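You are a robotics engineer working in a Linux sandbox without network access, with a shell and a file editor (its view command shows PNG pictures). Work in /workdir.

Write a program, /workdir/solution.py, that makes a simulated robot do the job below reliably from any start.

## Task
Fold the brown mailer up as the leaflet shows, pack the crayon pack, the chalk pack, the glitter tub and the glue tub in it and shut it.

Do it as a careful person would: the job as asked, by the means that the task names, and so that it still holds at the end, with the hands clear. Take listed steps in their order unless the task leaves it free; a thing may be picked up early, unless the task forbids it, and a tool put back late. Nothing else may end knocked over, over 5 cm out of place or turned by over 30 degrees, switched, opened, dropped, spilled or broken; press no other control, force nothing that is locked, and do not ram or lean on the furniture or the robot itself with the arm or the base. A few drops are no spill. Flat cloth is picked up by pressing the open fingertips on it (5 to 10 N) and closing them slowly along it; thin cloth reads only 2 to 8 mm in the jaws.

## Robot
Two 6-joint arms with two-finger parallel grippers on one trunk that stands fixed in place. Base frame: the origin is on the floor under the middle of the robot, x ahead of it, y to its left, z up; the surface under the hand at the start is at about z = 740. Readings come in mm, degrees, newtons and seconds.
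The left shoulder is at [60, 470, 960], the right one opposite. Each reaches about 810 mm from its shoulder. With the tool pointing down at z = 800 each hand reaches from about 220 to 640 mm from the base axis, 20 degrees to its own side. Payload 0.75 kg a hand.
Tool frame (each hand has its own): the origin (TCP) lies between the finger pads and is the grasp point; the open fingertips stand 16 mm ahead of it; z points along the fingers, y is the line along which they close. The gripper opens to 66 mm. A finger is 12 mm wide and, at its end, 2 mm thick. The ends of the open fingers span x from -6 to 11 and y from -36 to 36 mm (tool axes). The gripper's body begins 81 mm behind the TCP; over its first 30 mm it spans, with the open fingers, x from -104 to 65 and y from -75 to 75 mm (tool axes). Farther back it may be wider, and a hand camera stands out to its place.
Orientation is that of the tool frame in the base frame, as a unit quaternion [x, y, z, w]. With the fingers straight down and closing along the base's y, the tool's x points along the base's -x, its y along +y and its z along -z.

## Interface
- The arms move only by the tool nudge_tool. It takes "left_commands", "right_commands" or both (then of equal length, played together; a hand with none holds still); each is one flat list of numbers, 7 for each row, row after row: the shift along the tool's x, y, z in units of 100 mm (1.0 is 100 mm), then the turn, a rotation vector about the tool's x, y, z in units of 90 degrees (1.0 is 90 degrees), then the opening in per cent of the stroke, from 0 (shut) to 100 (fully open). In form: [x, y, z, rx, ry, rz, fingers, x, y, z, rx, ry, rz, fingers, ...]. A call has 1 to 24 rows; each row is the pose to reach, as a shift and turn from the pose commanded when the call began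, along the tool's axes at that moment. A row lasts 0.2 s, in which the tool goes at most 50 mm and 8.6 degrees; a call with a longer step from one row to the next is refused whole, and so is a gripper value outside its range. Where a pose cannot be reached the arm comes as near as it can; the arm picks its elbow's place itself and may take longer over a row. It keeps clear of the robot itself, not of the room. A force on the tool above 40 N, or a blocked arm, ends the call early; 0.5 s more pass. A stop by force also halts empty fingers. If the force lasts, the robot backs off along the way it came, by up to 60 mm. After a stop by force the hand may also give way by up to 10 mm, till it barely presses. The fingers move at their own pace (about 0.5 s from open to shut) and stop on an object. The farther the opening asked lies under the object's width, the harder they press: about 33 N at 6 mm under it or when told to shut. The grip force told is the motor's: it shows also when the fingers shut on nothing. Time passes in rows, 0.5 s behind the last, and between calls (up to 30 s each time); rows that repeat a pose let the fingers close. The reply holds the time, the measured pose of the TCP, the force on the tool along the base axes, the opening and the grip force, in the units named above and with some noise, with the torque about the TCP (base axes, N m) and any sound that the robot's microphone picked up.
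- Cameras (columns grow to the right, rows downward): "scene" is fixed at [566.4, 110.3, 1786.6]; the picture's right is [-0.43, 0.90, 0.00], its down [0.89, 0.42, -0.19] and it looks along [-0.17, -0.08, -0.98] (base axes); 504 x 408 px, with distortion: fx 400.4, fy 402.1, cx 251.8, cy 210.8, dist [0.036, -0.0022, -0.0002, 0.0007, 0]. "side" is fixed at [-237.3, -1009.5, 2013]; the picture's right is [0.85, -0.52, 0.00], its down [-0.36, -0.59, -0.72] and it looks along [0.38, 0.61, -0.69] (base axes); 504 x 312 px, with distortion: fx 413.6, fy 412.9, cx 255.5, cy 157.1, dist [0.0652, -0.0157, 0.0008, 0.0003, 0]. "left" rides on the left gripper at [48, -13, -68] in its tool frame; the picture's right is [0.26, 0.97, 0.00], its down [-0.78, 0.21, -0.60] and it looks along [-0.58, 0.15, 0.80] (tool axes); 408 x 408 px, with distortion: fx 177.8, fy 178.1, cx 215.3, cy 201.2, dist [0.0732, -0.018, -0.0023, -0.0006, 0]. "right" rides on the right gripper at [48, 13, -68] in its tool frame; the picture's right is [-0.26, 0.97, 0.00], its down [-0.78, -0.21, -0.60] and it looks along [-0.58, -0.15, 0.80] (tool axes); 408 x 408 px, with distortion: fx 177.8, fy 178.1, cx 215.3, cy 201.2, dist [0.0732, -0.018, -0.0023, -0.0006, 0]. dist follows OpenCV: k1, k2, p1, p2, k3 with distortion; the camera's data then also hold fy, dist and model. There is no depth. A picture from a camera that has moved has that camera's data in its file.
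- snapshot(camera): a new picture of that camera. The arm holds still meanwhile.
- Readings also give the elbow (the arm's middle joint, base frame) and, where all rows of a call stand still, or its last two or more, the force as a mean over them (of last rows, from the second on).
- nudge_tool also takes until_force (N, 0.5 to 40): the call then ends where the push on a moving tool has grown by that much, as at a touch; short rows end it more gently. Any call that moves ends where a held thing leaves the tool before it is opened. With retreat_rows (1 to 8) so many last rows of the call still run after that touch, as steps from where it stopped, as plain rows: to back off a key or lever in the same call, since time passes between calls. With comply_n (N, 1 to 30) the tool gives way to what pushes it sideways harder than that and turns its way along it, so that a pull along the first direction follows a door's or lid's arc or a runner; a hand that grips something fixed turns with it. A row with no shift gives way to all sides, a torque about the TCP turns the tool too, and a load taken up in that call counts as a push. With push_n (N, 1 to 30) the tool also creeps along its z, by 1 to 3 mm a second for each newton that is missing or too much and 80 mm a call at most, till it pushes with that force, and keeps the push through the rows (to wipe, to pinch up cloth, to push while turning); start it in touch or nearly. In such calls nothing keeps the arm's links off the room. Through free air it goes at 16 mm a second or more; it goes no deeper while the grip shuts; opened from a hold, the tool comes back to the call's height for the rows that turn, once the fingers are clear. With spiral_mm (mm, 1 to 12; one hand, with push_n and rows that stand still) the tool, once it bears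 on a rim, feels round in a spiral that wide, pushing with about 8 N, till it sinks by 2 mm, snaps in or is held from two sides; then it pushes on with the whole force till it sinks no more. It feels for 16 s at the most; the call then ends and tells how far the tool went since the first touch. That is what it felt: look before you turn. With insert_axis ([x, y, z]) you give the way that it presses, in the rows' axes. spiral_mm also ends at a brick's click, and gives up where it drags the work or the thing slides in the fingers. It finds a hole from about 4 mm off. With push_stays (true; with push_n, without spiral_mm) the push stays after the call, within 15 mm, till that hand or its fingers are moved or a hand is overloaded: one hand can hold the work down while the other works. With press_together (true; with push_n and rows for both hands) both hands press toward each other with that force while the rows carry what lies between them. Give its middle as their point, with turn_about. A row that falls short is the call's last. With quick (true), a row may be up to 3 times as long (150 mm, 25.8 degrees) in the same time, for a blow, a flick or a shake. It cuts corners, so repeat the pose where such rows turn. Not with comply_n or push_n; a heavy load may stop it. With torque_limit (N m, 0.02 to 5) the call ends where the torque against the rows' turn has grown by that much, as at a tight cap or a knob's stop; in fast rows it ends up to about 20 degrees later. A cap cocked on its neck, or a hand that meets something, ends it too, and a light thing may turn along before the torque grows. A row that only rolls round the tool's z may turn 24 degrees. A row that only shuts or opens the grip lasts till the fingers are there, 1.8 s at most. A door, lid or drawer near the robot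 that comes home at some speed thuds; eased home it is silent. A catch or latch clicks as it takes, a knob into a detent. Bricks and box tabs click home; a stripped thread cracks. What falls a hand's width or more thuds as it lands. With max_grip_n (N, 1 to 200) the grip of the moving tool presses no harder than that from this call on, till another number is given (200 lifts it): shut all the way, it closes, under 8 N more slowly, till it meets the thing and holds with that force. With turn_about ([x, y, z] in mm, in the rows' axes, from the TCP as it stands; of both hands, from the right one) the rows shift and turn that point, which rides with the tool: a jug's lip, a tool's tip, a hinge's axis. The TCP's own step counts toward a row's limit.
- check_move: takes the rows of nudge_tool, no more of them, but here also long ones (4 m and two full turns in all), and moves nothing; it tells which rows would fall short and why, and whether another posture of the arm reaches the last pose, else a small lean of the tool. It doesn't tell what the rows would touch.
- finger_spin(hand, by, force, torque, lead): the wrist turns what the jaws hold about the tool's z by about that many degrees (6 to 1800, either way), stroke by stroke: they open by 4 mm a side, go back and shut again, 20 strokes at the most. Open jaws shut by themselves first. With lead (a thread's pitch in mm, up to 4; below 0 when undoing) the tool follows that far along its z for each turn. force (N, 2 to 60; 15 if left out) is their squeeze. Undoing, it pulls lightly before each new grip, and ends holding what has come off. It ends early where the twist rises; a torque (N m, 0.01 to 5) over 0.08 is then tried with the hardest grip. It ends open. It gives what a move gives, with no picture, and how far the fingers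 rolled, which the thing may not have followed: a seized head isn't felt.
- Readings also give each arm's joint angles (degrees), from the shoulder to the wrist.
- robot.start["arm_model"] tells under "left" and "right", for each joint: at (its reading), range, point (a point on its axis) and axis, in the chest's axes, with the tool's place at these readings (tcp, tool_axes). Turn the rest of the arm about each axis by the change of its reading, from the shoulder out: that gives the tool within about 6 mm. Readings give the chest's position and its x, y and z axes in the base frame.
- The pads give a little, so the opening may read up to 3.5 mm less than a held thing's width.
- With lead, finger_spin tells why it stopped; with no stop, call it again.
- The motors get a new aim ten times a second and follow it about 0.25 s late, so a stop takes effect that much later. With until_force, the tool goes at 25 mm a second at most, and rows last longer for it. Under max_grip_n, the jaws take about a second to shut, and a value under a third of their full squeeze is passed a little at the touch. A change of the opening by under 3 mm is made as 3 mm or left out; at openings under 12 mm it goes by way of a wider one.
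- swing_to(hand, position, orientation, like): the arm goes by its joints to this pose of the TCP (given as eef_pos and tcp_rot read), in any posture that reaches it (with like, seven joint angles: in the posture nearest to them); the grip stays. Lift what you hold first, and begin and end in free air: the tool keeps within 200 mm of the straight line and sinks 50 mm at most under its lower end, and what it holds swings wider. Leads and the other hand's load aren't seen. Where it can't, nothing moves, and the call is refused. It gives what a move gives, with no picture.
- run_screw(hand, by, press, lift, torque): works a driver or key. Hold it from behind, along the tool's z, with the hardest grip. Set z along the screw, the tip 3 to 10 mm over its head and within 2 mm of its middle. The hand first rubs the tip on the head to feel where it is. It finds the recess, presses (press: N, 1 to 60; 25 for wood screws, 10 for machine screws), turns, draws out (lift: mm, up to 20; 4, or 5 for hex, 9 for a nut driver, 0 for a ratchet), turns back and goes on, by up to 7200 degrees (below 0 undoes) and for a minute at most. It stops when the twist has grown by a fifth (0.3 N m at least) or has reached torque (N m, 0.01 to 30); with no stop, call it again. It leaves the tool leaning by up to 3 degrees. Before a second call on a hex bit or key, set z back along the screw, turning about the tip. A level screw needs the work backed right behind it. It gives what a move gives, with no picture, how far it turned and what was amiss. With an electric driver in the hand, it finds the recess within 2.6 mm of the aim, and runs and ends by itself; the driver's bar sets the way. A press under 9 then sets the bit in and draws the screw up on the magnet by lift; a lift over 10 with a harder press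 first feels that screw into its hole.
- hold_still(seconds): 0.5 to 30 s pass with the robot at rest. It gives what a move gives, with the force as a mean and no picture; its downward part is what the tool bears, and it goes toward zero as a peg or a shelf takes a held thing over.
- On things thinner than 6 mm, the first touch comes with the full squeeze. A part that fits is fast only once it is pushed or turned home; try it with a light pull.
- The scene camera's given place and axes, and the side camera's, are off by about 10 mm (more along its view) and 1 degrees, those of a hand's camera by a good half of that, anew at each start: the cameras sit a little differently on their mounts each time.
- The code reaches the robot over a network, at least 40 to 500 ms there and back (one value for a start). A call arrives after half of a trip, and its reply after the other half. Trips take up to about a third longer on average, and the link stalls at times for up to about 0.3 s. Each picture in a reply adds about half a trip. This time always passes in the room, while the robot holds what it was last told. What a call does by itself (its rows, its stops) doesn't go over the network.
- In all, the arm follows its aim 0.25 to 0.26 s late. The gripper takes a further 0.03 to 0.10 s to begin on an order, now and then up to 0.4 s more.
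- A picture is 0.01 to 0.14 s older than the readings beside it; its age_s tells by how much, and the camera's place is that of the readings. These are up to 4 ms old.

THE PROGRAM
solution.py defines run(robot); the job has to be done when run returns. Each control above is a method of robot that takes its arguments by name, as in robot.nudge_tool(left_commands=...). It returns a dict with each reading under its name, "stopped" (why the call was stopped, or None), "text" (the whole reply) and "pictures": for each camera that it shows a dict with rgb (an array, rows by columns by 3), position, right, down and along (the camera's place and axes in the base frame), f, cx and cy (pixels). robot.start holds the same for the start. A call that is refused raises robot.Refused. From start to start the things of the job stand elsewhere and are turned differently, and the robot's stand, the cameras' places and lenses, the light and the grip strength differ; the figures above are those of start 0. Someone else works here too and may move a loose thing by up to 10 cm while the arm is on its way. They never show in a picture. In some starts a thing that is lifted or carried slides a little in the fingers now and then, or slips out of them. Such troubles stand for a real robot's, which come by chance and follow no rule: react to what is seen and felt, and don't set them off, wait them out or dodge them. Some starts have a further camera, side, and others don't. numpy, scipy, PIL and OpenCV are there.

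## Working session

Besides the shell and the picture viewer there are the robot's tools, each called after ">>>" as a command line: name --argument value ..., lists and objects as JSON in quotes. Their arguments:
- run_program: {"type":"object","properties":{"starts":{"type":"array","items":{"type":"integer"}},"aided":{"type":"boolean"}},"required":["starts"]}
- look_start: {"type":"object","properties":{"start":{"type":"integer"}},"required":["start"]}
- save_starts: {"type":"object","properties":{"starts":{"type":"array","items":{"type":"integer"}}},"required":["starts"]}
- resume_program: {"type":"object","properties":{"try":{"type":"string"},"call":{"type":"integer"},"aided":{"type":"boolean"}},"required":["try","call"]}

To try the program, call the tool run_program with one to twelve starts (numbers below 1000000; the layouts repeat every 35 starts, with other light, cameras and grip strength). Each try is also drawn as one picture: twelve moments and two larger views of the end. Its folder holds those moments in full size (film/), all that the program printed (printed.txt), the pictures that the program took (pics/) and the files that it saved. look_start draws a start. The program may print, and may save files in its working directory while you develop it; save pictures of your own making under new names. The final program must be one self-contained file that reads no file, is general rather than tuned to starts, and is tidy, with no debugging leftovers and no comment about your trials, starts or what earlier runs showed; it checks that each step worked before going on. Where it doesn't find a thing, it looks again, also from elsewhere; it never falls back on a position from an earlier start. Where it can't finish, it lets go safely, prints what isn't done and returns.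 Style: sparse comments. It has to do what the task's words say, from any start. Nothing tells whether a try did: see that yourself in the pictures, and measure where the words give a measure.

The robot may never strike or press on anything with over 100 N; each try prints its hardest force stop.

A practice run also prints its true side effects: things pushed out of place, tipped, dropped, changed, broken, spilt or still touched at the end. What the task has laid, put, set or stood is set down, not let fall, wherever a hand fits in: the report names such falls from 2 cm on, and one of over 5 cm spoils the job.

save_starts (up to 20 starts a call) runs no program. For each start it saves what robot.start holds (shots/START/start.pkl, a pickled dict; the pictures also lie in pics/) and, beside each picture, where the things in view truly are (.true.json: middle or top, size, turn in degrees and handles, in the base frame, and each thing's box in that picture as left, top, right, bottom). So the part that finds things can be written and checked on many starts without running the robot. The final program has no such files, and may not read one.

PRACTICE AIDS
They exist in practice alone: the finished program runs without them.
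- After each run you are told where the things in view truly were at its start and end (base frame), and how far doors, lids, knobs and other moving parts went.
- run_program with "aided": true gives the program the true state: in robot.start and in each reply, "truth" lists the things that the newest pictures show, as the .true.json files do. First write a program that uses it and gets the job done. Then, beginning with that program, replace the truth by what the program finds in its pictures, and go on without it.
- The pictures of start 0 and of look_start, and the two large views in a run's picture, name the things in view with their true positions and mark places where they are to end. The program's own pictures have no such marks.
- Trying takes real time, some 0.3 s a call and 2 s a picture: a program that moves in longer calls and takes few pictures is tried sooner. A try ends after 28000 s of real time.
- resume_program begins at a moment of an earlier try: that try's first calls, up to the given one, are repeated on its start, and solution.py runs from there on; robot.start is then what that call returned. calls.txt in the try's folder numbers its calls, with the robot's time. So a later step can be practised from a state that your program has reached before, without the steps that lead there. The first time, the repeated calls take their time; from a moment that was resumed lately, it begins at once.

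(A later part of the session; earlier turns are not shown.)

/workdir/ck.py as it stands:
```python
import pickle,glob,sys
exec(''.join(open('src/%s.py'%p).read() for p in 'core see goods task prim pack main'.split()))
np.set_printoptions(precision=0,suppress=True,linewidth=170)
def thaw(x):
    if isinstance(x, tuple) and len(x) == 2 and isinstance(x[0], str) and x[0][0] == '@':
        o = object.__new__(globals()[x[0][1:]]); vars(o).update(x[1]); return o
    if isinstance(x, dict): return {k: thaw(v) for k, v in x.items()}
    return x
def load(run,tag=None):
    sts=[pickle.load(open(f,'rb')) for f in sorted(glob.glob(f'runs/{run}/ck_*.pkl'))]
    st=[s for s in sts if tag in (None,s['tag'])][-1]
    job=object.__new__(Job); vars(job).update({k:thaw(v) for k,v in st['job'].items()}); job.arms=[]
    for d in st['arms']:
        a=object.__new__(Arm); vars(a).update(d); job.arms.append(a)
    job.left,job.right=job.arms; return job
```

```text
truly, at the end (base frame, mm): brown mailer middle [383.0, 204.0, 741.0], turned -89.0 degrees; crayon pack middle [386.0, 258.0, 752.0], turned -92.0 degrees; brown mailer inside top [387.0, 204.0, 743.0], turned -89.0 degrees; chalk pack middle [381.0, 206.0, 752.0], turned 92.0 degrees; glitter tub middle [408.0, 156.0, 755.0], turned 105.0 degrees; glue tub middle [322.0, -299.0, 756.0], turned -77.0 degrees; brown mailer left lid wing middle [450.0, 295.0, 870.0], turned to 94.6 degrees (shut 90.0, open 0.0); brown mailer left wall top middle [382.0, 304.0, 805.0], turned to 90.2 degrees (shut 90.0, open 0.0); brown mailer left outer wall middle [382.0, 307.0, 773.0], turned to 89.6 degrees (shut 90.0, open 0.0); brown mailer left front ear middle [347.0, 303.0, 772.0], turned to 89.5 degrees (shut 90.0, open 0.0); brown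 mailer left inner wall middle [382.0, 300.0, 773.0], turned to 89.2 degrees (shut 90.0, open 0.0); brown mailer left back ear middle [416.0, 304.0, 772.0], turned to 89.5 degrees (shut 90.0, open 0.0); brown mailer tuck flap middle [480.0, 205.0, 934.0], turned to 66.1 degrees (shut 90.0, open 0.0); brown mailer lid middle [472.0, 205.0, 858.0], turned to -25.0 degrees (shut 90.0, open 0.0); brown mailer front wall middle [321.0, 202.0, 773.0], turned to 89.2 degrees (shut 90.0, open 0.0); brown mailer back wall middle [445.0, 205.0, 773.0], turned to 89.2 degrees (shut 90.0, open 0.0)
truly, parts that move: brown mailer right outer wall turns from 90 (shut) to 0 (open) degrees: 0 at the start, -0.1 to 90.4 on the way, 89.6 at the end; brown mailer right front ear turns from 90 (shut) to 0 (open) degrees: -0 at the start, -5.7 to 94.9 on the way, 89.5 at the end; brown mailer right wall top turns from 90 (shut) to 0 (open) degrees: 0 at the start, 0 to 94.9 on the way, 93.8 at the end; brown mailer front wall turns from 90 (shut) to 0 (open) degrees: 0 at the start, 0 to 139.8 on the way, 89.2 at the end; brown mailer right inner wall turns from 90 (shut) to 0 (open) degrees: 0 at the start, 0 to 111.2 on the way, 85.6 at the end; brown mailer right back ear turns from 90 (shut) to 0 (open) degrees: 0 at the start, -1.2 to 103.2 on the way, 89.5 at the end; brown mailer back wall turns from 90 (shut) to 0 (open) degrees: -0 at the start, -0.2 to 137.6 on the way, 89.2 at the end; brown mailer left front ear turns from 90 (shut) to 0 (open) degrees: -0 at the start, -5.7 to 172 on the way, 89.5 at the end
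gave up: packing the glue tub

start 39: the program ran to its end; ended at 1549 s after 763 calls; force stops 0; side effects: none; picture: runs/095_start39/film.png
truly, at the start (base frame, mm): brown mailer middle [337.0, 275.0, 741.0], turned -126.0 degrees; crayon pack middle [369.0, -228.0, 753.0], turned 141.0 degrees; brown mailer inside top [340.0, 272.0, 743.0], turned -126.0 degrees; chalk pack middle [309.0, -175.0, 753.0], turned 136.0 degrees; glitter tub middle [436.0, -154.0, 756.0], turned 138.0 degrees; glue tub middle [377.0, -101.0, 756.0], turned 138.0 degrees; goods tray middle [367.0, -170.0, 746.0], turned 138.0 degrees; brown mailer right back ear middle [336.0, 118.0, 741.0], turned to 0.0 degrees (shut 90.0, open 0.0); brown mailer right outer wall middle [257.0, 166.0, 741.0], turned to 0.0 degrees (shut 90.0, open 0.0); brown mailer right wall top middle [236.0, 137.0, 741.0], turned to 0.0 degrees (shut 90.0, open 0.0); brown mailer right inner wall middle [216.0, 110.0, 741.0], turned to 0.0 degrees (shut 90.0, open 0.0); brown mailer back wall middle [412.0, 220.0, 741.0], turned to -0.0 degrees (shut 90.0, open 0.0); brown mailer right lid wing middle [418.0, 72.0, 741.0], turned to 0.0 degrees (shut 90.0, open 0.0); brown mailer right front ear middle [187.0, 226.0, 741.0], turned to -0.0 degrees (shut 90.0, open 0.0); brown mailer lid middle [486.0, 166.0, 741.0], turned to -0.0 degrees (shut 90.0, open 0.0); brown mailer front wall middle [262.0, 329.0, 741.0], turned to 0.0 degrees (shut 90.0, open 0.0)
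truly, at the end (base frame, mm): brown mailer middle [392.0, 204.0, 741.0], turned -89.0 degrees; crayon pack middle [394.0, 256.0, 752.0], turned -90.0 degrees; brown mailer inside top [396.0, 204.0, 743.0], turned -89.0 degrees; chalk pack middle [395.0, 204.0, 752.0], turned -89.0 degrees; glitter tub middle [420.0, 156.0, 755.0], turned 77.0 degrees; glue tub middle [291.0, -1.0, 752.0], turned 138.0 degrees; brown mailer left lid wing middle [460.0, 296.0, 869.0], turned to 93.8 degrees (shut 90.0, open 0.0); brown mailer left wall top middle [390.0, 304.0, 805.0], turned to 89.0 degrees (shut 90.0, open 0.0); brown mailer left outer wall middle [389.0, 308.0, 773.0], turned to 89.6 degrees (shut 90.0, open 0.0); brown mailer left front ear middle [355.0, 303.0, 772.0], turned to 89.5 degrees (shut 90.0, open 0.0); brown mailer left inner wall middle [390.0, 300.0, 774.0], turned to 90.4 degrees (shut 90.0, open 0.0); brown mailer left back ear middle [424.0, 305.0, 772.0], turned to 89.5 degrees (shut 90.0, open 0.0); brown mailer tuck flap middle [492.0, 206.0, 932.0], turned to 67.0 degrees (shut 90.0, open 0.0); brown mailer lid middle [482.0, 206.0, 858.0], turned to -27.1 degrees (shut 90.0, open 0.0); brown mailer front wall middle [330.0, 203.0, 773.0], turned to 89.3 degrees (shut 90.0, open 0.0); brown mailer back wall middle [454.0, 205.0, 773.0], turned to 89.2 degrees (shut 90.0, open 0.0)
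truly, parts that move: brown mailer right back ear turns from 90 (shut) to 0 (open) degrees: 0 at the start, -1.2 to 97.2 on the way, 89.5 at the end; brown mailer right outer wall turns from 90 (shut) to 0 (open) degrees: 0 at the start, -0.1 to 90.4 on the way, 89.6 at the end; brown mailer right wall top turns from 90 (shut) to 0 (open) degrees: 0 at the start, 0 to 97.9 on the way, 93.8 at the end; brown mailer right inner wall turns from 90 (shut) to 0 (open) degrees: 0 at the start, 0 to 110.2 on the way, 85.6 at the end; brown mailer back wall turns from 90 (shut) to 0 (open) degrees: -0 at the start, -0 to 137.6 on the way, 89.2 at the end; brown mailer right lid wing turns from 90 (shut) to 0 (open) degrees: 0 at the start, -1.5 to 172 on the way, 93.3 at the end; brown mailer right front ear turns from 90 (shut) to 0 (open) degrees: -0 at the start, -6.3 to 94.5 on the way, 89.5 at the end; brown mailer lid turns from 90 (shut) to 0 (open) degrees: -0 at the start, -29.8 to 18.2 on the way, -27.1 at the end
gave up: packing the glue tub

start 41: the program ran to its end; ended at 1926 s after 822 calls; force stops 0; side effects: none; picture: runs/095_start41/film.png
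truly, at the start (base frame, mm): brown mailer middle [333.0, 185.0, 741.0], turned -99.0 degrees; crayon pack middle [492.0, -276.0, 753.0], turned -136.0 degrees; brown mailer inside top [337.0, 185.0, 743.0], turned -99.0 degrees; chalk pack middle [432.0, -329.0, 753.0], turned -141.0 degrees; glitter tub middle [426.0, -201.0, 756.0], turned -139.0 degrees; glue tub middle [366.0, -254.0, 756.0], turned -139.0 degrees; goods tray middle [434.0, -271.0, 746.0], turned -139.0 degrees; brown mailer right outer wall middle [311.0, 52.0, 741.0], turned to 0.0 degrees (shut 90.0, open 0.0); brown mailer right wall top middle [305.0, 18.0, 741.0], turned to 0.0 degrees (shut 90.0, open 0.0); brown mailer right front ear middle [222.0, 75.0, 741.0], turned to -0.0 degrees (shut 90.0, open 0.0); brown mailer right inner wall middle [300.0, -16.0, 741.0], turned to 0.0 degrees (shut 90.0, open 0.0); brown mailer right back ear middle [403.0, 45.0, 741.0], turned to 0.0 degrees (shut 90.0, open 0.0); brown mailer front wall middle [242.0, 201.0, 741.0], turned to 0.0 degrees (shut 90.0, open 0.0); brown mailer back wall middle [425.0, 170.0, 741.0], turned to -0.0 degrees (shut 90.0, open 0.0); brown mailer right lid wing middle [497.0, 41.0, 741.0], turned to 0.0 degrees (shut 90.0, open 0.0); brown mailer lid middle [515.0, 155.0, 741.0], turned to -0.0 degrees (shut 90.0, open 0.0)
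truly, at the end (base frame, mm): brown mailer middle [394.0, 210.0, 741.0], turned -90.0 degrees; crayon pack middle [396.0, 260.0, 752.0], turned -89.0 degrees; brown mailer inside top [398.0, 210.0, 743.0], turned -90.0 degrees; chalk pack middle [396.0, 211.0, 752.0], turned -85.0 degrees; glitter tub middle [419.0, 161.0, 755.0], turned 161.0 degrees; glue tub middle [295.0, 2.0, 752.0], turned -139.0 degrees; brown mailer left lid wing middle [466.0, 301.0, 869.0], turned to 94.3 degrees (shut 90.0, open 0.0); brown mailer left wall top middle [394.0, 310.0, 805.0], turned to 88.2 degrees (shut 90.0, open 0.0); brown mailer left outer wall middle [394.0, 313.0, 773.0], turned to 89.6 degrees (shut 90.0, open 0.0); brown mailer left front ear middle [359.0, 310.0, 772.0], turned to 89.5 degrees (shut 90.0, open 0.0); brown mailer left inner wall middle [394.0, 306.0, 774.0], turned to 91.2 degrees (shut 90.0, open 0.0); brown mailer left back ear middle [428.0, 310.0, 772.0], turned to 89.5 degrees (shut 90.0, open 0.0); brown mailer tuck flap middle [501.0, 211.0, 931.0], turned to 64.9 degrees (shut 90.0, open 0.0); brown mailer lid middle [487.0, 210.0, 856.0], turned to -29.8 degrees (shut 90.0, open 0.0); brown mailer front wall middle [333.0, 209.0, 773.0], turned to 89.2 degrees (shut 90.0, open 0.0); brown mailer back wall middle [456.0, 210.0, 773.0], turned to 89.5 degrees (shut 90.0, open 0.0)
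truly, parts that move: brown mailer right outer wall turns from 90 (shut) to 0 (open) degrees: 0 at the start, -0.1 to 90.4 on the way, 89.6 at the end; brown mailer right wall top turns from 90 (shut) to 0 (open) degrees: 0 at the start, -0.3 to 94.6 on the way, 93.4 at the end; brown mailer right front ear turns from 90 (shut) to 0 (open) degrees: -0 at the start, -6.2 to 91.6 on the way, 89.5 at the end; brown mailer right inner wall turns from 90 (shut) to 0 (open) degrees: 0 at the start, 0 to 109.3 on the way, 85.9 at the end; brown mailer right back ear turns from 90 (shut) to 0 (open) degrees: 0 at the start, -1.2 to 102.1 on the way, 89.5 at the end; brown mailer front wall turns from 90 (shut) to 0 (open) degrees: 0 at the start, 0 to 140.1 on the way, 89.2 at the end; brown mailer back wall turns from 90 (shut) to 0 (open) degrees: -0 at the start, -0.1 to 137.7 on the way, 89.5 at the end; brown mailer right lid wing turns from 90 (shut) to 0 (open) degrees: 0 at the start, -1.3 to 172 on the way, 94.7 at the end
gave up: packing the glue tub

start 42: the program ran to its end; ended at 1665 s after 807 calls; force stops 0; side effects: none; picture: runs/095_start42/film.png
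truly, at the start (base frame, mm): brown mailer middle [277.0, 274.0, 741.0], turned -114.0 degrees; crayon pack middle [387.0, -170.0, 753.0], turned 14.0 degrees; brown mailer inside top [280.0, 272.0, 743.0], turned -114.0 degrees; chalk pack middle [466.0, -154.0, 753.0], turned 9.0 degrees; glitter tub middle [406.0, -268.0, 756.0], turned 11.0 degrees; glue tub middle [485.0, -253.0, 756.0], turned 11.0 degrees; brown mailer right back ear middle [309.0, 120.0, 741.0], turned to 0.0 degrees (shut 90.0, open 0.0); brown mailer right lid wing middle [399.0, 93.0, 741.0], turned to 0.0 degrees (shut 90.0, open 0.0); brown mailer right outer wall middle [222.0, 151.0, 741.0], turned to 0.0 degrees (shut 90.0, open 0.0); brown mailer back wall middle [362.0, 236.0, 741.0], turned to -0.0 degrees (shut 90.0, open 0.0); brown mailer right wall top middle [208.0, 119.0, 741.0], turned to 0.0 degrees (shut 90.0, open 0.0); brown mailer lid middle [445.0, 199.0, 741.0], turned to -0.0 degrees (shut 90.0, open 0.0); brown mailer right inner wall middle [194.0, 87.0, 741.0], turned to 0.0 degrees (shut 90.0, open 0.0); brown mailer tuck flap middle [525.0, 163.0, 741.0], turned to -0.0 degrees (shut 90.0, open 0.0); goods tray middle [434.0, -203.0, 746.0], turned 11.0 degrees; brown mailer right front ear middle [141.0, 195.0, 741.0], turned to -0.0 degrees (shut 90.0, open 0.0)
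truly, at the end (base frame, mm): brown mailer middle [395.0, 201.0, 741.0], turned -90.0 degrees; crayon pack middle [395.0, 255.0, 752.0], turned -90.0 degrees; brown mailer inside top [399.0, 201.0, 743.0], turned -90.0 degrees; chalk pack middle [401.0, 207.0, 752.0], turned 91.0 degrees; glitter tub middle [415.0, 156.0, 755.0], turned -49.0 degrees; glue tub middle [289.0, -5.0, 752.0], turned 11.0 degrees; brown mailer left lid wing middle [467.0, 291.0, 869.0], turned to 93.2 degrees (shut 90.0, open 0.0); brown mailer left wall top middle [395.0, 301.0, 805.0], turned to 88.8 degrees (shut 90.0, open 0.0); brown mailer left outer wall middle [395.0, 305.0, 773.0], turned to 89.6 degrees (shut 90.0, open 0.0); brown mailer left front ear middle [361.0, 301.0, 772.0], turned to 89.5 degrees (shut 90.0, open 0.0); brown mailer left inner wall middle [395.0, 298.0, 774.0], turned to 90.6 degrees (shut 90.0, open 0.0); brown mailer left back ear middle [429.0, 301.0, 772.0], turned to 89.5 degrees (shut 90.0, open 0.0); brown mailer tuck flap middle [499.0, 201.0, 931.0], turned to 66.5 degrees (shut 90.0, open 0.0); brown mailer lid middle [486.0, 201.0, 857.0], turned to -29.0 degrees (shut 90.0, open 0.0); brown mailer front wall middle [333.0, 201.0, 773.0], turned to 89.2 degrees (shut 90.0, open 0.0); brown mailer back wall middle [456.0, 201.0, 773.0], turned to 89.3 degrees (shut 90.0, open 0.0)
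truly, parts that move: brown mailer right back ear turns from 90 (shut) to 0 (open) degrees: 0 at the start, -1.2 to 90 on the way, 89.5 at the end; brown mailer right lid wing turns from 90 (shut) to 0 (open) degrees: 0 at the start, -1.4 to 172 on the way, 93.5 at the end; brown mailer right outer wall turns from 90 (shut) to 0 (open) degrees: 0 at the start, -0.1 to 90.4 on the way, 89.6 at the end; brown mailer back wall turns from 90 (shut) to 0 (open) degrees: -0 at the start, -0.1 to 137.5 on the way, 89.3 at the end; brown mailer right wall top turns from 90 (shut) to 0 (open) degrees: 0 at the start, 0 to 94.9 on the way, 93.7 at the end; brown mailer lid turns from 90 (shut) to 0 (open) degrees: -0 at the start, -30 to 18.3 on the way, -29 at the end; brown mailer right inner wall turns from 90 (shut) to 0 (open) degrees: 0 at the start, 0 to 111.3 on the way, 85.6 at the end; brown mailer tuck flap turns from 90 (shut) to 0 (open) degrees: -0 at the start, -15.5 to 103.4 on the way, 66.5 at the end
gave up: packing the glue tub

start 44: the program ran to its end; ended at 1641 s after 783 calls; force stops 0; side effects: none; picture: runs/095_start44/film.png
truly, at the start (base frame, mm): brown mailer middle [344.0, 161.0, 741.0], turned -79.0 degrees; crayon pack middle [400.0, -377.0, 753.0], turned 102.0 degrees; brown mailer inside top [348.0, 162.0, 743.0], turned -79.0 degrees; chalk pack middle [388.0, -298.0, 753.0], turned 97.0 degrees; glitter tub middle [499.0, -362.0, 756.0], turned 99.0 degrees; glue tub middle [487.0, -283.0, 756.0], turned 99.0 degrees; brown mailer right outer wall middle [369.0, 28.0, 741.0], turned to 0.0 degrees (shut 90.0, open 0.0); brown mailer right wall top middle [375.0, -6.0, 741.0], turned to 0.0 degrees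 (shut 90.0, open 0.0); brown mailer right front ear middle [277.0, 19.0, 741.0], turned to -0.0 degrees (shut 90.0, open 0.0); brown mailer right back ear middle [458.0, 53.0, 741.0], turned to 0.0 degrees (shut 90.0, open 0.0); brown mailer front wall middle [253.0, 144.0, 741.0], turned to 0.0 degrees (shut 90.0, open 0.0); brown mailer right inner wall middle [382.0, -40.0, 741.0], turned to 0.0 degrees (shut 90.0, open 0.0); brown mailer back wall middle [435.0, 178.0, 741.0], turned to -0.0 degrees (shut 90.0, open 0.0); goods tray middle [435.0, -331.0, 746.0], turned 99.0 degrees; brown mailer right lid wing middle [548.0, 82.0, 741.0], turned to 0.0 degrees (shut 90.0, open 0.0); brown mailer lid middle [525.0, 195.0, 741.0], turned to -0.0 degrees (shut 90.0, open 0.0)
truly, at the end (base frame, mm): brown mailer middle [392.0, 203.0, 741.0], turned -89.0 degrees; crayon pack middle [395.0, 253.0, 752.0], turned -90.0 degrees; brown mailer inside top [396.0, 203.0, 743.0], turned -89.0 degrees; chalk pack middle [393.0, 206.0, 752.0], turned -87.0 degrees; glitter tub middle [420.0, 156.0, 755.0], turned -80.0 degrees; glue tub middle [295.0, -2.0, 752.0], turned 98.0 degrees; brown mailer left lid wing middle [461.0, 295.0, 869.0], turned to 92.9 degrees (shut 90.0, open 0.0); brown mailer left wall top middle [390.0, 303.0, 804.0], turned to 90.5 degrees (shut 90.0, open 0.0); brown mailer left outer wall middle [390.0, 306.0, 773.0], turned to 89.6 degrees (shut 90.0, open 0.0); brown mailer left front ear middle [356.0, 302.0, 772.0], turned to 89.5 degrees (shut 90.0, open 0.0); brown mailer left inner wall middle [390.0, 299.0, 773.0], turned to 88.9 degrees (shut 90.0, open 0.0); brown mailer left back ear middle [425.0, 304.0, 772.0], turned to 89.5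 degrees (shut 90.0, open 0.0); brown mailer tuck flap middle [493.0, 205.0, 932.0], turned to 66.6 degrees (shut 90.0, open 0.0); brown mailer lid middle [483.0, 205.0, 858.0], turned to -26.9 degrees (shut 90.0, open 0.0); brown mailer front wall middle [331.0, 202.0, 773.0], turned to 89.2 degrees (shut 90.0, open 0.0); brown mailer back wall middle [454.0, 204.0, 773.0], turned to 89.2 degrees (shut 90.0, open 0.0)
truly, parts that move: brown mailer right outer wall turns from 90 (shut) to 0 (open) degrees: 0 at the start, -0.1 to 90.4 on the way, 89.6 at the end; brown mailer right wall top turns from 90 (shut) to 0 (open) degrees: 0 at the start, -0.1 to 94.6 on the way, 93.5 at the end; brown mailer right front ear turns from 90 (shut) to 0 (open) degrees: -0 at the start, -5.5 to 95.3 on the way, 89.5 at the end; brown mailer right back ear turns from 90 (shut) to 0 (open) degrees: 0 at the start, -1.2 to 93 on the way, 89.5 at the end; brown mailer front wall turns from 90 (shut) to 0 (open) degrees: 0 at the start, 0 to 139.6 on the way, 89.2 at the end; brown mailer right inner wall turns from 90 (shut) to 0 (open) degrees: 0 at the start, 0 to 110.8 on the way, 85.8 at the end; brown mailer back wall turns from 90 (shut) to 0 (open) degrees: -0 at the start, -0.2 to 137.6 on the way, 89.2 at the end; brown mailer right lid wing turns from 90 (shut) to 0 (open) degrees: 0 at the start, -1.6 to 172 on the way, 93 at the end
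gave up: packing the glue tub

start 45: the program ran to its end; ended at 1517 s after 739 calls; force stops 0; side effects: none; picture: runs/095_start45/film.png
truly, at the start (base frame, mm): brown mailer middle [367.0, 163.0, 741.0], turned -66.0 degrees; crayon pack middle [390.0, -291.0, 753.0], turned 147.0 degrees; brown mailer inside top [371.0, 165.0, 743.0], turned -66.0 degrees; chalk pack middle [325.0, -244.0, 753.0], turned 142.0 degrees; glitter tub middle [449.0, -210.0, 756.0], turned 144.0 degrees; glue tub middle [384.0, -163.0, 756.0], turned 144.0 degrees; goods tray middle [382.0, -233.0, 746.0], turned 144.0 degrees; brown mailer front wall middle [282.0, 126.0, 741.0], turned to 0.0 degrees (shut 90.0, open 0.0); brown mailer right front ear middle [334.0, 10.0, 741.0], turned to -0.0 degrees (shut 90.0, open 0.0); brown mailer right outer wall middle [422.0, 40.0, 741.0], turned to 0.0 degrees (shut 90.0, open 0.0); brown mailer left front ear middle [232.0, 243.0, 741.0], turned to -0.0 degrees (shut 90.0, open 0.0); brown mailer right wall top middle [435.0, 8.0, 741.0], turned to 0.0 degrees (shut 90.0, open 0.0); brown mailer right inner wall middle [449.0, -24.0, 741.0], turned to 0.0 degrees (shut 90.0, open 0.0); brown mailer left outer wall middle [313.0, 287.0, 741.0], turned to 0.0 degrees (shut 90.0, open 0.0); brown mailer back wall middle [453.0, 201.0, 741.0], turned to -0.0 degrees (shut 90.0, open 0.0); brown mailer right back ear middle [502.0, 83.0, 741.0], turned to 0.0 degrees (shut 90.0, open 0.0)
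truly, at the end (base frame, mm): brown mailer middle [394.0, 206.0, 741.0], turned -89.0 degrees; crayon pack middle [398.0, 260.0, 752.0], turned -94.0 degrees; brown mailer inside top [398.0, 206.0, 743.0], turned -89.0 degrees; chalk pack middle [399.0, 210.0, 752.0], turned -90.0 degrees; glitter tub middle [417.0, 159.0, 755.0], turned 84.0 degrees; glue tub middle [384.0, -163.0, 756.0], turned 144.0 degrees; brown mailer left lid wing middle [464.0, 297.0, 869.0], turned to 94.1 degrees (shut 90.0, open 0.0); brown mailer left wall top middle [393.0, 306.0, 805.0], turned to 90.1 degrees (shut 90.0, open 0.0); brown mailer left outer wall middle [393.0, 309.0, 773.0], turned to 89.6 degrees (shut 90.0, open 0.0); brown mailer left front ear middle [359.0, 305.0, 772.0], turned to 89.5 degrees (shut 90.0, open 0.0); brown mailer left inner wall middle [393.0, 302.0, 773.0], turned to 89.2 degrees (shut 90.0, open 0.0); brown mailer left back ear middle [427.0, 306.0, 772.0], turned to 89.5 degrees (shut 90.0, open 0.0); brown mailer tuck flap middle [496.0, 207.0, 931.0], turned to 67.1 degrees (shut 90.0, open 0.0); brown mailer lid middle [485.0, 206.0, 857.0], turned to -28.0 degrees (shut 90.0, open 0.0); brown mailer front wall middle [332.0, 205.0, 773.0], turned to 89.2 degrees (shut 90.0, open 0.0); brown mailer back wall middle [456.0, 206.0, 773.0], turned to 89.3 degrees (shut 90.0, open 0.0)
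truly, parts that move: brown mailer front wall turns from 90 (shut) to 0 (open) degrees: 0 at the start, 0 to 139.2 on the way, 89.2 at the end; brown mailer right front ear turns from 90 (shut) to 0 (open) degrees: -0 at the start, -5 to 91.1 on the way, 89.5 at the end; brown mailer right outer wall turns from 90 (shut) to 0 (open) degrees: 0 at the start, -0.1 to 90.4 on the way, 89.6 at the end; brown mailer left front ear turns from 90 (shut) to 0 (open) degrees: -0 at the start, -5 to 172 on the way, 89.5 at the end; brown mailer right wall top turns from 90 (shut) to 0 (open) degrees: 0 at the start, -0.1 to 94.4 on the way, 93.3 at the end; brown mailer right inner wall turns from 90 (shut) to 0 (open) degrees: 0 at the start, 0 to 110.3 on the way, 86.1 at the end; brown mailer left outer wall turns from 90 (shut) to 0 (open) degrees: 0 at the start, -0.1 to 90.5 on the way, 89.6 at the end; brown mailer back wall turns from 90 (shut) to 0 (open) degrees: -0 at the start, -0.1 to 137.6 on the way, 89.3 at the end
gave up: packing the glue tub

start 46: the program ran to its end; ended at 1901 s after 811 calls; force stops 0; side effects: none; picture: runs/095_start46/film.png
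truly, at the start (base frame, mm): brown mailer middle [356.0, 166.0, 741.0], turned -122.0 degrees; crayon pack middle [378.0, -137.0, 753.0], turned -13.0 degrees; brown mailer inside top [360.0, 164.0, 743.0], turned -122.0 degrees; chalk pack middle [455.0, -159.0, 753.0], turned -18.0 degrees; glitter tub middle [350.0, -233.0, 756.0], turned -16.0 degrees; glue tub middle [427.0, -255.0, 756.0], turned -16.0 degrees; brown mailer right outer wall middle [284.0, 52.0, 741.0], turned to 0.0 degrees (shut 90.0, open 0.0); brown mailer back wall middle [435.0, 116.0, 741.0], turned to -0.0 degrees (shut 90.0, open 0.0); goods tray middle [405.0, -188.0, 746.0], turned -16.0 degrees; brown mailer right back ear middle [365.0, 10.0, 741.0], turned to 0.0 degrees (shut 90.0, open 0.0); brown mailer right wall top middle [265.0, 23.0, 741.0], turned to 0.0 degrees (shut 90.0, open 0.0); brown mailer front wall middle [278.0, 216.0, 741.0], turned to 0.0 degrees (shut 90.0, open 0.0); brown mailer right front ear middle [211.0, 108.0, 741.0], turned to -0.0 degrees (shut 90.0, open 0.0); brown mailer right inner wall middle [247.0, -6.0, 741.0], turned to 0.0 degrees (shut 90.0, open 0.0); brown mailer lid middle [512.0, 67.0, 741.0], turned to -0.0 degrees (shut 90.0, open 0.0); brown mailer right lid wing middle [451.0, -31.0, 741.0], turned to 0.0 degrees (shut 90.0, open 0.0)
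truly, at the end (base frame, mm): brown mailer middle [393.0, 204.0, 741.0], turned -88.0 degrees; crayon pack middle [393.0, 259.0, 752.0], turned 91.0 degrees; brown mailer inside top [397.0, 204.0, 743.0], turned -88.0 degrees; chalk pack middle [399.0, 206.0, 752.0], turned 92.0 degrees; glitter tub middle [420.0, 155.0, 755.0], turned -74.0 degrees; glue tub middle [298.0, -6.0, 752.0], turned -16.0 degrees; brown mailer left lid wing middle [459.0, 297.0, 869.0], turned to 94.2 degrees (shut 90.0, open 0.0); brown mailer left wall top middle [388.0, 304.0, 805.0], turned to 89.4 degrees (shut 90.0, open 0.0); brown mailer left outer wall middle [388.0, 308.0, 773.0], turned to 89.6 degrees (shut 90.0, open 0.0); brown mailer left inner wall middle [389.0, 301.0, 774.0], turned to 90.0 degrees (shut 90.0, open 0.0); brown mailer left front ear middle [354.0, 303.0, 772.0], turned to 89.5 degrees (shut 90.0, open 0.0); brown mailer left back ear middle [423.0, 306.0, 772.0], turned to 89.5 degrees (shut 90.0, open 0.0); brown mailer tuck flap middle [493.0, 209.0, 932.0], turned to 67.9 degrees (shut 90.0, open 0.0); brown mailer lid middle [483.0, 208.0, 857.0], turned to -27.4 degrees (shut 90.0, open 0.0); brown mailer front wall middle [331.0, 202.0, 773.0], turned to 89.6 degrees (shut 90.0, open 0.0); brown mailer back wall middle [454.0, 207.0, 773.0], turned to 89.5 degrees (shut 90.0, open 0.0)
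truly, parts that move: brown mailer right outer wall turns from 90 (shut) to 0 (open) degrees: 0 at the start, -0.1 to 90.4 on the way, 89.6 at the end; brown mailer back wall turns from 90 (shut) to 0 (open) degrees: -0 at the start, -0.1 to 137.5 on the way, 89.5 at the end; brown mailer right back ear turns from 90 (shut) to 0 (open) degrees: 0 at the start, -1.2 to 95.8 on the way, 89.5 at the end; brown mailer right wall top turns from 90 (shut) to 0 (open) degrees: 0 at the start, -0.1 to 94.8 on the way, 94.2 at the end; brown mailer front wall turns from 90 (shut) to 0 (open) degrees: 0 at the start, 0 to 139.4 on the way, 89.6 at the end; brown mailer right front ear turns from 90 (shut) to 0 (open) degrees: -0 at the start, -5.4 to 95.1 on the way, 89.5 at the end; brown mailer right inner wall turns from 90 (shut) to 0 (open) degrees: 0 at the start, -0.1 to 110 on the way, 85.2 at the end; brown mailer lid turns from 90 (shut) to 0 (open) degrees: -0 at the start, -30 to 19.6 on the way, -27.4 at the end
gave up: packing the glue tub
```

```bash
cd /workdir; for s in 8 12 1 35 37 39 41 42 44 45 46 33; do echo "== $s"; grep -E "FAILED|STOP" runs/095_start$s/log.txt | grep -v "held thing left" | cut -c1-170 | head -6; done; grep -v TXT runs/095_start39/log.txt | sed -n '/CKPT the left wing/,$p' | cut -c1-150 | head -60
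```

```text
== 8
FAILED 430 packing the crayon pack : the left hand cannot reach [359. 179. 829.] ['pack', 'transfer', 'logged_move', 'move', 'within_limits', 'commands']
FAILED 450 packing the crayon pack : the left hand cannot reach [359. 180. 829.] ['pack', 'transfer', 'logged_move', 'move', 'within_limits', 'commands']
FAILED 471 packing the crayon pack : the left hand cannot reach [359. 180. 829.] ['pack', 'transfer', 'logged_move', 'move', 'within_limits', 'commands']
FAILED 647 packing the glue tub : the glue tub did not get into the mailer ['pack', 'need']
FAILED 719 packing the glue tub : the glue tub did not get into the mailer ['pack', 'need']
FAILED 789 packing the glue tub : the glue tub did not get into the mailer ['pack', 'need']
== 12
FAILED 457 packing the crayon pack : the left hand cannot reach [361. 169. 827.] ['pack', 'transfer', 'logged_move', 'move', 'within_limits', 'commands']
FAILED 637 packing the glue tub : the glue tub did not get into the mailer ['pack', 'need']
FAILED 699 packing the glue tub : the glue tub did not get into the mailer ['pack', 'need']
FAILED 767 packing the glue tub : the glue tub did not get into the mailer ['pack', 'need']
FAILED 832 packing the glue tub : the glue tub did not get into the mailer ['pack', 'need']
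== 1
FAILED 592 packing the glue tub : the glue tub did not get into the mailer ['pack', 'need']
FAILED 654 packing the glue tub : the glue tub did not get into the mailer ['pack', 'need']
FAILED 723 packing the glue tub : the glue tub did not get into the mailer ['pack', 'need']
FAILED 786 packing the glue tub : the glue tub did not get into the mailer ['pack', 'need']
== 35
FAILED 588 packing the glue tub : the glue tub did not get into the mailer ['pack', 'need']
FAILED 648 packing the glue tub : the glue tub did not get into the mailer ['pack', 'need']
FAILED 717 packing the glue tub : the glue tub did not get into the mailer ['pack', 'need']
FAILED 789 packing the glue tub : the glue tub did not get into the mailer ['pack', 'need']
== 37
FAILED 435 packing the crayon pack : the left hand cannot reach [363. 180. 829.] ['pack', 'transfer', 'logged_move', 'move', 'within_limits', 'commands']
FAILED 589 packing the glue tub : the glue tub did not get into the mailer ['pack', 'need']
FAILED 646 packing the glue tub : the glue tub did not get into the mailer ['pack', 'need']
FAILED 704 packing the glue tub : the glue tub did not get into the mailer ['pack', 'need']
FAILED 763 packing the glue tub : the glue tub did not get into the mailer ['pack', 'need']
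== 39
FAILED 563 packing the glue tub : the glue tub did not get into the mailer ['pack', 'need']
FAILED 631 packing the glue tub : the glue tub did not get into the mailer ['pack', 'need']
FAILED 694 packing the glue tub : the glue tub did not get into the mailer ['pack', 'need']
FAILED 761 packing the glue tub : the glue tub did not get into the mailer ['pack', 'need']
== 41
FAILED 424 packing the crayon pack : the left hand cannot reach [364. 179. 829.] ['pack', 'transfer', 'logged_move', 'move', 'within_limits', 'commands']
FAILED 483 packing the chalk pack : the left hand cannot reach [365. 137. 829.] ['pack', 'transfer', 'logged_move', 'move', 'within_limits', 'commands']
FAILED 621 packing the glue tub : the glue tub did not get into the mailer ['pack', 'need']
FAILED 685 packing the glue tub : the glue tub did not get into the mailer ['pack', 'need']
FAILED 752 packing the glue tub : the glue tub did not get into the mailer ['pack', 'need']
FAILED 820 packing the glue tub : the glue tub did not get into the mailer ['pack', 'need']
== 42
FAILED 471 packing the chalk pack : the left hand cannot reach [368. 138. 829.] ['pack', 'transfer', 'logged_move', 'move', 'within_limits', 'commands']
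FAILED 607 packing the glue tub : the glue tub did not get into the mailer ['pack', 'need']
FAILED 673 packing the glue tub : the glue tub did not get into the mailer ['pack', 'need']
FAILED 741 packing the glue tub : the glue tub did not get into the mailer ['pack', 'need']
FAILED 805 packing the glue tub : the glue tub did not get into the mailer ['pack', 'need']
== 44
FAILED 585 packing the glue tub : the glue tub did not get into the mailer ['pack', 'need']
FAILED 647 packing the glue tub : the glue tub did not get into the mailer ['pack', 'need']
FAILED 715 packing the glue tub : the glue tub did not get into the mailer ['pack', 'need']
FAILED 781 packing the glue tub : the glue tub did not get into the mailer ['pack', 'need']
== 45
FAILED 564 packing the glue tub : the glue tub did not get into the mailer ['pack', 'need']
FAILED 622 packing the glue tub : the glue tub did not get into the mailer ['pack', 'need']
FAILED 678 packing the glue tub : the glue tub did not get into the mailer ['pack', 'need']
FAILED 737 packing the glue tub : the glue tub did not get into the mailer ['pack', 'need']
== 46
FAILED 609 packing the glue tub : the glue tub did not get into the mailer ['pack', 'need']
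FAILED 680 packing the glue tub : the glue tub did not get into the mailer ['pack', 'need']
FAILED 748 packing the glue tub : the glue tub did not get into the mailer ['pack', 'need']
FAILED 809 packing the glue tub : the glue tub did not get into the mailer ['pack', 'need']
== 33
FAILED 222 the right back ear : the card sprang back ['whole', 'push_ear', 'check', 'need']
FAILED 247 the right back ear : the card sprang back ['whole', 'push_ear', 'check', 'need']
FAILED 297 rolling the right wall : the right hand finds no free way ['whole', 'prop', 'bear_on', 'begin', 'go']
FAILED 311 rolling the right wall : the right hand finds no free way ['whole', 'prop', 'bear_on', 'begin', 'go']
FAILED 329 rolling the right wall : the right hand was stopped ['whole', 'prop', 'bear_on', 'arrive', 'logged_move', 'move']
FAILED 349 rolling the right wall : the right hand was stopped ['whole', 'prop', 'bear_on', 'arrive', 'logged_move', 'move']
CKPT the left wing | call 388 t 790 real 1047
393 seek (391 201 -89) d -0 -2 0.5 z0.0 liw=90 llw=94  | 1.00
  find crayo s (368 -226 -39) d -1 2 -4 0 
  find chalk s (307 -175 -45) d -2 0 -4 -1 
  find glitt s (434 -153 0) d -2 1 -4 0 
  find glue  s (374 -102 0) d -3 -1 -4 0 
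  find crayo r (368 -229 143) d -1 -1 0 2 
  find crayo r (368 -229 143) d -1 -1 0 2 
  find crayo l (292 -6 88) d 0 -3 0 0 
  find crayo l (292 -6 88) d 0 -3 0 0 
416 transfer (391 201 -89) d -4 -3 0.8 z2.6  | 0.99 1.00
  find crayo l (390 242 -87) d -4 -2 3 1 
CKPT packing the crayon pack | call 421 t 865 real 1106
425 seek (391 201 -89) d -0 -2 0.4 z0.0  | 1.00
  find chalk s (308 -174 -45) d -1 1 0 -1 
  find glitt s (435 -152 0) d -1 2 0 0 
  find glue  s (375 -101 0) d -2 0 0 0 
  find chalk r (309 -175 136) d 0 0 0 0 
  find chalk r (309 -174 136) d 0 1 0 0 
  find chalk l (287 -3 90) d 0 -2 0 0 
  find chalk l (287 -3 90) d 0 -2 0 0 
454 transfer (391 201 -89) d -4 -2 0.7 z0.9  | 1.00 1.00
  find chalk l (392 201 -88) d -3 -1 1 1 
CKPT packing the chalk pack | call 461 t 942 real 1174
465 seek (392 204 -89) d -1 -2 0.5 z0.0 l=-27  | 1.00
  find glitt s (435 -152 0) d -1 2 0 0 
  find glue  s (375 -100 0) d -2 1 0 0 
  find glitt r (435 -155 90) d -1 -1 0 0 
  find glitt r (434 -154 90) d -2 0 0 0 
  find glitt l (291 -5 330) d -1 -3 0 0 
  find glitt l (291 -5 330) d -1 -3 0 0 
490 transfer (392 204 -89) d -3 -2 0.5 z1.5  | 1.00 1.00
  find glitt l (417 154 -88) d -3 -2 2 0 
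CKPT packing the glitter tub | call 495 t 1013 real 1232
499 seek (392 204 -89) d -1 -2 0.5 z0.0  | 1.00
  find glue  s (375 -100 0) d -2 1 0 0 
  find glue  r (375 -101 90) d -2 0 0 0 
  find glue  r (375 -100 90) d -2 1 0 0 
  find glue  l (289 -3 270) d -2 -2 0 0 
  find glue  l None [291.0, -1.0, 752.0] 
522 seek (392 204 -89) d -1 -2 0.5 z0.0  | 1.00
  find glue  s (289 -2 90) d -2 -1 0 0 
  find glue  l (289 -3 270) d -2 -2 0 0 
  find glue  l None [291.0, -1.0, 752.0] 
532 seek (392 204 -89) d -1 -3 0.5 z0.0  | 1.00
  find glue  s (289 -2 90) d -2 -1 0 0 
  find glue  l (289 -3 270) d -2 -2 0 0 
  find glue  l None [291.0, -1.0, 752.0] 
542 seek (392 204 -89) d -1 -2 0.4 z0.0  | 1.00
  find glue  s (289 -2 90) d -2 -1 0 0 
  find glue  l (289 -3 270) d -2 -2 0 0 
  find glue  l None [291.0, -1.0, 752.0] 
553 seek (392 204 -89) d -1 -2 0.5 z0.0  | 1.00
  find glue  s (289 -2 90) d -2 -1 0 0 
  find glue  l (289 -3 270) d -2 -2 0 0 
  find glue  l None [291.0, -1.0, 752.0] 
563 seek (392 204 -89) d -1 -2 0.5 z0.0  | 1.00
  find glue  s (289 -2 90) d -2 -1 0 0 
FAILED 563 packing the glue tub : the glue tub did not get into the mailer ['pack', 'need']
569 T  (392 204 -89) d -1 -2 0.5 z0.0 
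```

```bash
cd /workdir && grep -v TXT runs/095_start33/log.txt | cut -c1-170 | head -64; cat tg.py; cat mv.py
```

```text
36 survey (349 378 -96) d -3 -0 0.1 z-0.0  | 1.00
CKPT finding the mailer | call 37 t 87 real 74
40 carry (349 378 -96) d -3 -3 0.1 z-0.1  | 1.00 1.00
  STOP 48 stopped in row 15 (left hand): the held thing left the tool; the commanded pose is now the measured one
57 bring (357 286 -21) d -2 -0 0.8 z-0.2  | 1.00 1.00
60 carry (357 286 -21) d 0 -1 0.9 z0.4  | 1.00 1.00
71 bring (364 299 -17) d 0 -1 0.1 z0.3  | 1.00 1.00
74 prise (364 299 -17) d -1 -1 0.1 z0.6  | 1.00 1.00
85 prise (365 304 -18) d -2 -1 0.5 z2.0 fw=18  | 1.00 1.00
88 take_flap (365 304 -18) d -1 -3 0.5 z1.8  | 1.00 1.00
104 fold_front (363 299 -17) d -2 -3 0.1 z0.5 fw=80  | 1.00 1.00
CKPT the front wall | call 105 t 226 real 233
108 prise (363 299 -17) d -2 -0 0.1 z2.5  | 1.00 1.00
119 prise (362 288 -17) d -2 1 0.0 z1.5 tf=19+3  | 1.00 1.00
122 take_flap (362 288 -17) d 1 4 0.0 z0.5  | 1.00 1.00
134 lift_tuck (333 298 -88) d -1 -2 -0.0 z2.9 tf=62  | 1.00 1.00
CKPT raising the tuck flap | call 135 t 284 real 289
138 prise (333 298 -88) d -3 -0 0.0 z-1.0  | 1.00 1.00
149 prise (338 295 -87) d -2 -0 0.7 z-0.2 liw=16  | 1.00 1.00
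153 pin (338 295 -87) d -3 -0 0.6 z-0.5  | 1.00 1.00
160 fold_back (338 295 -87) d -1 -2 0.7 z3.6  | 1.00 1.00
172 fold_back (335 298 -88) d -13 -0 0.6 z-4.1 l=49-43 tf=3+7  | 0.97 0.98
CKPT the back wall | call 173 t 369 real 383
176 take_front (335 298 -88) d -1 4 0.6 z-0.2 bw=38+29  | 1.00 1.00
184 bring (387 308 83) d -2 -2 0.9 z1.3 bw=35+33  | 1.00 0.99
187 pin (387 308 83) d -3 3 0.9 z-0.5  | 0.98 0.99
194 prise (387 308 83) d -2 0 0.9 z0.1  | 1.00 0.99
205 prise (387 308 83) d -1 1 1.1 z-0.2 riw=16  | 1.00 0.99
CKPT raising the right inner wall | call 206 t 433 real 456
209 push_ear (387 308 83) d -0 -0 0.8 z-1.5  | 0.99 0.99
213 push_ear (387 308 83) d -3 -0 0.9 z1.8 rfe=68  | 1.00 0.99
CKPT the right front ear | call 214 t 446 real 473
218 push_ear (387 308 83) d -2 0 0.9 z-0.8  | 0.94 0.99
222 push_ear (388 305 83) d -9 2 -0.6 z-0.5 rbe=-2-12  | 0.97 0.99
FAILED 222 the right back ear : the card sprang back ['whole', 'push_ear', 'check', 'need']
230 T  (388 305 83) d -9 2 -0.6 z-0.5 bw=31+35 
231 run (388 305 83) d -3 1 0.7 z0.0  | 0.99
235 pin (388 305 83) d -3 2 0.7 z-0.4 fw=72  | 0.96 0.99
243 push_ear (388 305 83) d -2 3 0.6 z1.1 rbe=-2-19  | 0.94 0.99
247 push_ear (388 305 83) d -7 0 1.0 z-2.4 rbe=-2-8  | 0.98 0.99
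FAILED 247 the right back ear : the card sprang back ['whole', 'push_ear', 'check', 'need']
255 T  (388 305 83) d -7 0 1.0 z-2.4 
256 run (388 305 83) d -3 0 0.8 z0.0  | 0.99
260 pin (388 305 83) d -3 2 0.8 z-0.7  | 0.98 0.99
267 push_ear (388 305 83) d -2 -0 0.8 z-0.2  | 0.98 1.00
271 push_ear (389 301 83) d -2 -0 0.4 z1.6 rbe=64  | 0.99 1.00
CKPT the right back ear | call 272 t 581 real 615
276 take_flap (389 301 83) d -0 -2 0.4 z1.2  | 0.99 1.00
289 raise_side (390 301 83) d -2 0 0.3 z-0.9 row=39 rwt=40 riw=13  | 1.00 1.00
CKPT the right outer wall | call 290 t 617 real 664
293 take_front (390 301 83) d -2 -3 0.1 z2.0  | 1.00 0.99
FAILED 297 rolling the right wall : the right hand finds no free way ['whole', 'prop', 'bear_on', 'begin', 'go']
304 T  (387 302 83) d 1 -4 0.1 z2.0 bw=36 l=50-3 tf=4 row=14-14 
305 run (387 302 83) d -2 -1 0.4 z0.0  | 0.99
308 take_front (387 302 83) d -1 -4 0.4 z1.4 fw=80  | 1.00 0.99
FAILED 311 rolling the right wall : the right hand finds no free way ['whole', 'prop', 'bear_on', 'begin', 'go']
317 T  (384 300 83) d 2 -2 0.4 z1.4 
318 run (384 300 83) d -2 -0 0.6 z0.0  | 0.99
321 take_front (384 300 83) d -2 -3 0.5 z1.4  | 1.00 0.99
328 prop (384 299 83) d -3 1 0.3 z-0.3 fw=92 row=1  | 1.00 1.00
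FAILED 329 rolling the right wall : the right hand was stopped ['whole', 'prop', 'bear_on', 'arrive', 'logged_move', 'move']
337 T  (383 299 83) d -2 1 0.3 z-0.3 row=12-12 
338 run (383 299 83) d -3 0 0.5 z0.0  | 0.99
341 take_front (383 299 83) d -2 -3 0.4 z1.3 fw=80  | 1.00 0.99
# tg.py : goods detection on logged views
exec(open('ck.py').read())
import collections
def views(run):
    for e in pickle.load(open(f'runs/{run}/log.pkl','rb')):
        if not any(k in e['truth'] for k in GOODS): continue
        v=View(e['picture'],None,e['white']); v.pose=e['pose']; v.arm=None if e['cam']=='scene' else True
        yield e,v
SC=[]
_mf=match_flat
def match_flat(*a):
    r=_mf(*a); SC.append(r[1]); return r
for run in sys.argv[2:]:
  for e,v in views(run):
    if e['n']<int(sys.argv[1]): continue
    out=[]
    for k,kind in GOODS.items():
        T=e['truth'].get(k)
        if not T: continue
        c=np.array(T['centre'],float)
        if v.arm and np.linalg.norm(c-v.pose[0])>260: continue
        near=kind.at(c[0]+7,c[1]-6,c[2]-kind.height/2,T['yaw']+8)
        t=find_good(v,k,near,24 if v.arm else 150)
        out.append('%s %.2f %s'%(k[:3],SC[-1],'None' if not t else '%.0f,%.0f,%.0f'%(*(t.foot[:2]-c[:2]),0 if t.round else wrap(t.yaw-T['yaw'],180))))
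    if out: print(e['n'],e['cam'][0],' | '.join(out))
# mv.py run lo hi [abs] : moves of a run
exec(open('ck.py').read())
np.set_printoptions(precision=1)
for m in pickle.load(open('runs/%s/moves.pkl'%sys.argv[1],'rb')):
    if int(sys.argv[2])<=m['n']<=int(sys.argv[3]):
        b=thaw(m['box']); p,a=m['pose']
        if b is None: continue
        if len(sys.argv)>4: b=Mailer(0,0,0)
        print(m['n'],m['who'][:10],m['arm'][0],'tip',b.local(p+a@fingertip()),'err',(p-m['aim'][0])@b.axes,'f',(m['f']@b.axes).round(),'ld',(m['load']@b.axes).round(),'w %.1f/%.0f sq %.0f'%(m['width'],m['opening'],m['squeeze']),*(['z',(a[:,2]*100).round(),'y',(a[:,1]*100).round()] if len(sys.argv)>4 else []))
```

```bash
cd /workdir && python3 mv.py 095_start33 152 171; echo; grep -n "CKPT raising the tuck\|CKPT the back wall" runs/095_start39/log.txt runs/094_start33/log.txt; grep -h "fold_back" runs/09[45]*/log.txt | awk 'NR%2==0' | cut -c1-110; grep TXT runs/095_start33/log.txt | head; cat runs/095_start33/calls.txt | sed -n '158,172p' | cut -c1-150
```

```text
154 pin r tip [148.9  -5.1  10.6] err [ 2.4  1.1 -2. ] f [12. -8.  6.] ld [0. 0. 0.] w 60.1/60 sq 0
155 pin r tip [146.8  -6.4  11. ] err [ 0.2 -0.4 -1.6] f [ 6. -2. -0.] ld [0. 0. 0.] w 60.1/60 sq 0
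156 pin r tip [145.5  -6.   11.6] err [-1.  -0.1 -1.1] f [-14.  10.  -8.] ld [0. 0. 0.] w 60.1/60 sq 0
157 pin r tip [145.1  -6.    6.8] err [-1.3 -0.   1.1] f [-5.  3. 18.] ld [  0.   0. -14.] w 60.1/60 sq 0
158 fold_back l tip [ -1.8 250.7  76.3] err [-1.7 -1.8 -4.7] f [ -7. -20.  -0.] ld [0. 0. 0.] w 56.1/56 sq 0
161 fold_back l tip [ -2.5 248.1  35.8] err [-2.5  0.1 -1.5] f [2. 5. 3.] ld [0. 0. 0.] w 56.1/56 sq 0
162 pinch_card l tip [ -2.6 247.7  35.3] err [-2.6 -0.3 -2. ] f [1. 5. 6.] ld [0. 0. 0.] w 1.9/0 sq 33
163 fold_back l tip [ -3.4  34.1 216.6] err [-3.4  2.  -0.4] f [ 6. 12.  3.] ld [ 0.  0. -8.] w 1.9/0 sq 33
164 lift_off r tip [224.2  -5.4  91.1] err [ 0.4  3.3 -1.8] f [-12.  10.  -8.] ld [0. 0. 0.] w 60.1/60 sq 0
165 aside r tip [304.    9.4 181. ] err [1.  0.1 0.6] f [ 19. -13.  -5.] ld [0. 0. 0.] w 60.1/60 sq 0
169 fold_back l tip [  0.3  94.  220. ] err [0.3 0.7 2.3] f [ -6. -11.  -4.] ld [0. 0. 0.] w 1.9/0 sq 33
170 fold_back l tip [  2.6  90.9 266.4] err [ 2.5 -0.2  3.7] f [-1.  0. -6.] ld [0. 0. 0.] w 29.8/30 sq 0

runs/095_start39/log.txt:14:CKPT raising the tuck flap | call 113 t 231 real 244
runs/095_start39/log.txt:20:CKPT the back wall | call 150 t 308 real 330
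runs/094_start33/log.txt:16:CKPT raising the tuck flap | call 122 t 263 real 310
runs/094_start33/log.txt:24:CKPT the back wall | call 175 t 372 real 464
154 fold_back (326 243 -86) d 3 -4 -0.2 z2.7  | 1.00 1.00
152 fold_back (332 232 -87) d -1 3 0.8 z3.0 tf=61  | 1.00 1.00
152 fold_back (339 276 -86) d -2 -3 0.5 z2.1  | 1.00 0.99
153 fold_back (332 314 -87) d -1 -8 -0.7 z1.4  | 1.00 1.00
131 fold_back (325 236 -86) d 7 2 0.1 z4.0  | 1.00 1.00
133 fold_back (329 271 -87) d 1 -2 -0.4 z2.9  | 1.00 0.97
138 fold_back (331 240 -88) d 1 -1 0.4 z1.5  | 1.00 1.00
162 fold_back (334 283 -87) d 0 -2 0.8 z2.5  | 1.00 1.00
144 fold_back (335 236 -87) d -1 1 1.1 z3.9  | 1.00 1.00
153 fold_back (330 237 -88) d 2 4 0.8 z0.7  | 1.00 1.00
136 fold_back (330 243 -87) d 4 -5 -0.2 z2.6  | 1.00 1.00
170 fold_back (331 235 -88) d -1 3 0.7 z3.1  | 1.00 1.00
160 fold_back (338 295 -87) d -1 -2 0.7 z3.6  | 1.00 1.00
141 fold_back (328 237 -86) d 5 -5 0.1 z3.3 fw=79+5  | 1.00 1.00
149 fold_back (324 240 -87) d 7 -2 -0.3 z2.2  | 1.00 1.00
137 fold_back (335 243 -88) d -1 -3 0.6 z3.6  | 1.00 1.00
136 fold_back (336 246 -86) d -3 -9 -0.7 z2.7  | 1.00 1.00
150 fold_back (336 236 -87) d 0 1 0.7 z2.7  | 1.00 1.00
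139 fold_back (334 243 -88) d -3 -5 0.5 z1.4  | 1.00 1.00
138 fold_back (335 234 -87) d -2 2 -0.3 z2.5  | 1.00 1.00
166 fold_back (341 233 -86) d -4 0 -0.1 z2.7  | 1.00 1.00
150 fold_back (329 237 -89) d 2 4 1.0 z0.8  | 1.00 1.00
  TXT 329 right hand out of reach, approached as far as the arm can: row 2 (row 2: the arm would meet the robot's body; short by 5.0 mm and 0.0 degrees)
  TXT 349 right hand out of reach, approached as far as the arm can: row 3 (row 3: the arm would meet the robot's body; short by 11.0 mm and 0.0 degrees)
158 330.8 s nudge_tool
159 331.0 s snapshot
160 331.3 s snapshot
161 333.4 s nudge_tool
162 334.9 s nudge_tool
163 338.6 s nudge_tool
164 341.0 s nudge_tool
165 345.7 s nudge_tool
166 350.7 s nudge_tool
167 355.8 s nudge_tool
168 360.5 s nudge_tool
169 365.2 s nudge_tool
170 367.1 s nudge_tool
171 367.4 s snapshot
172 367.7 s snapshot
```

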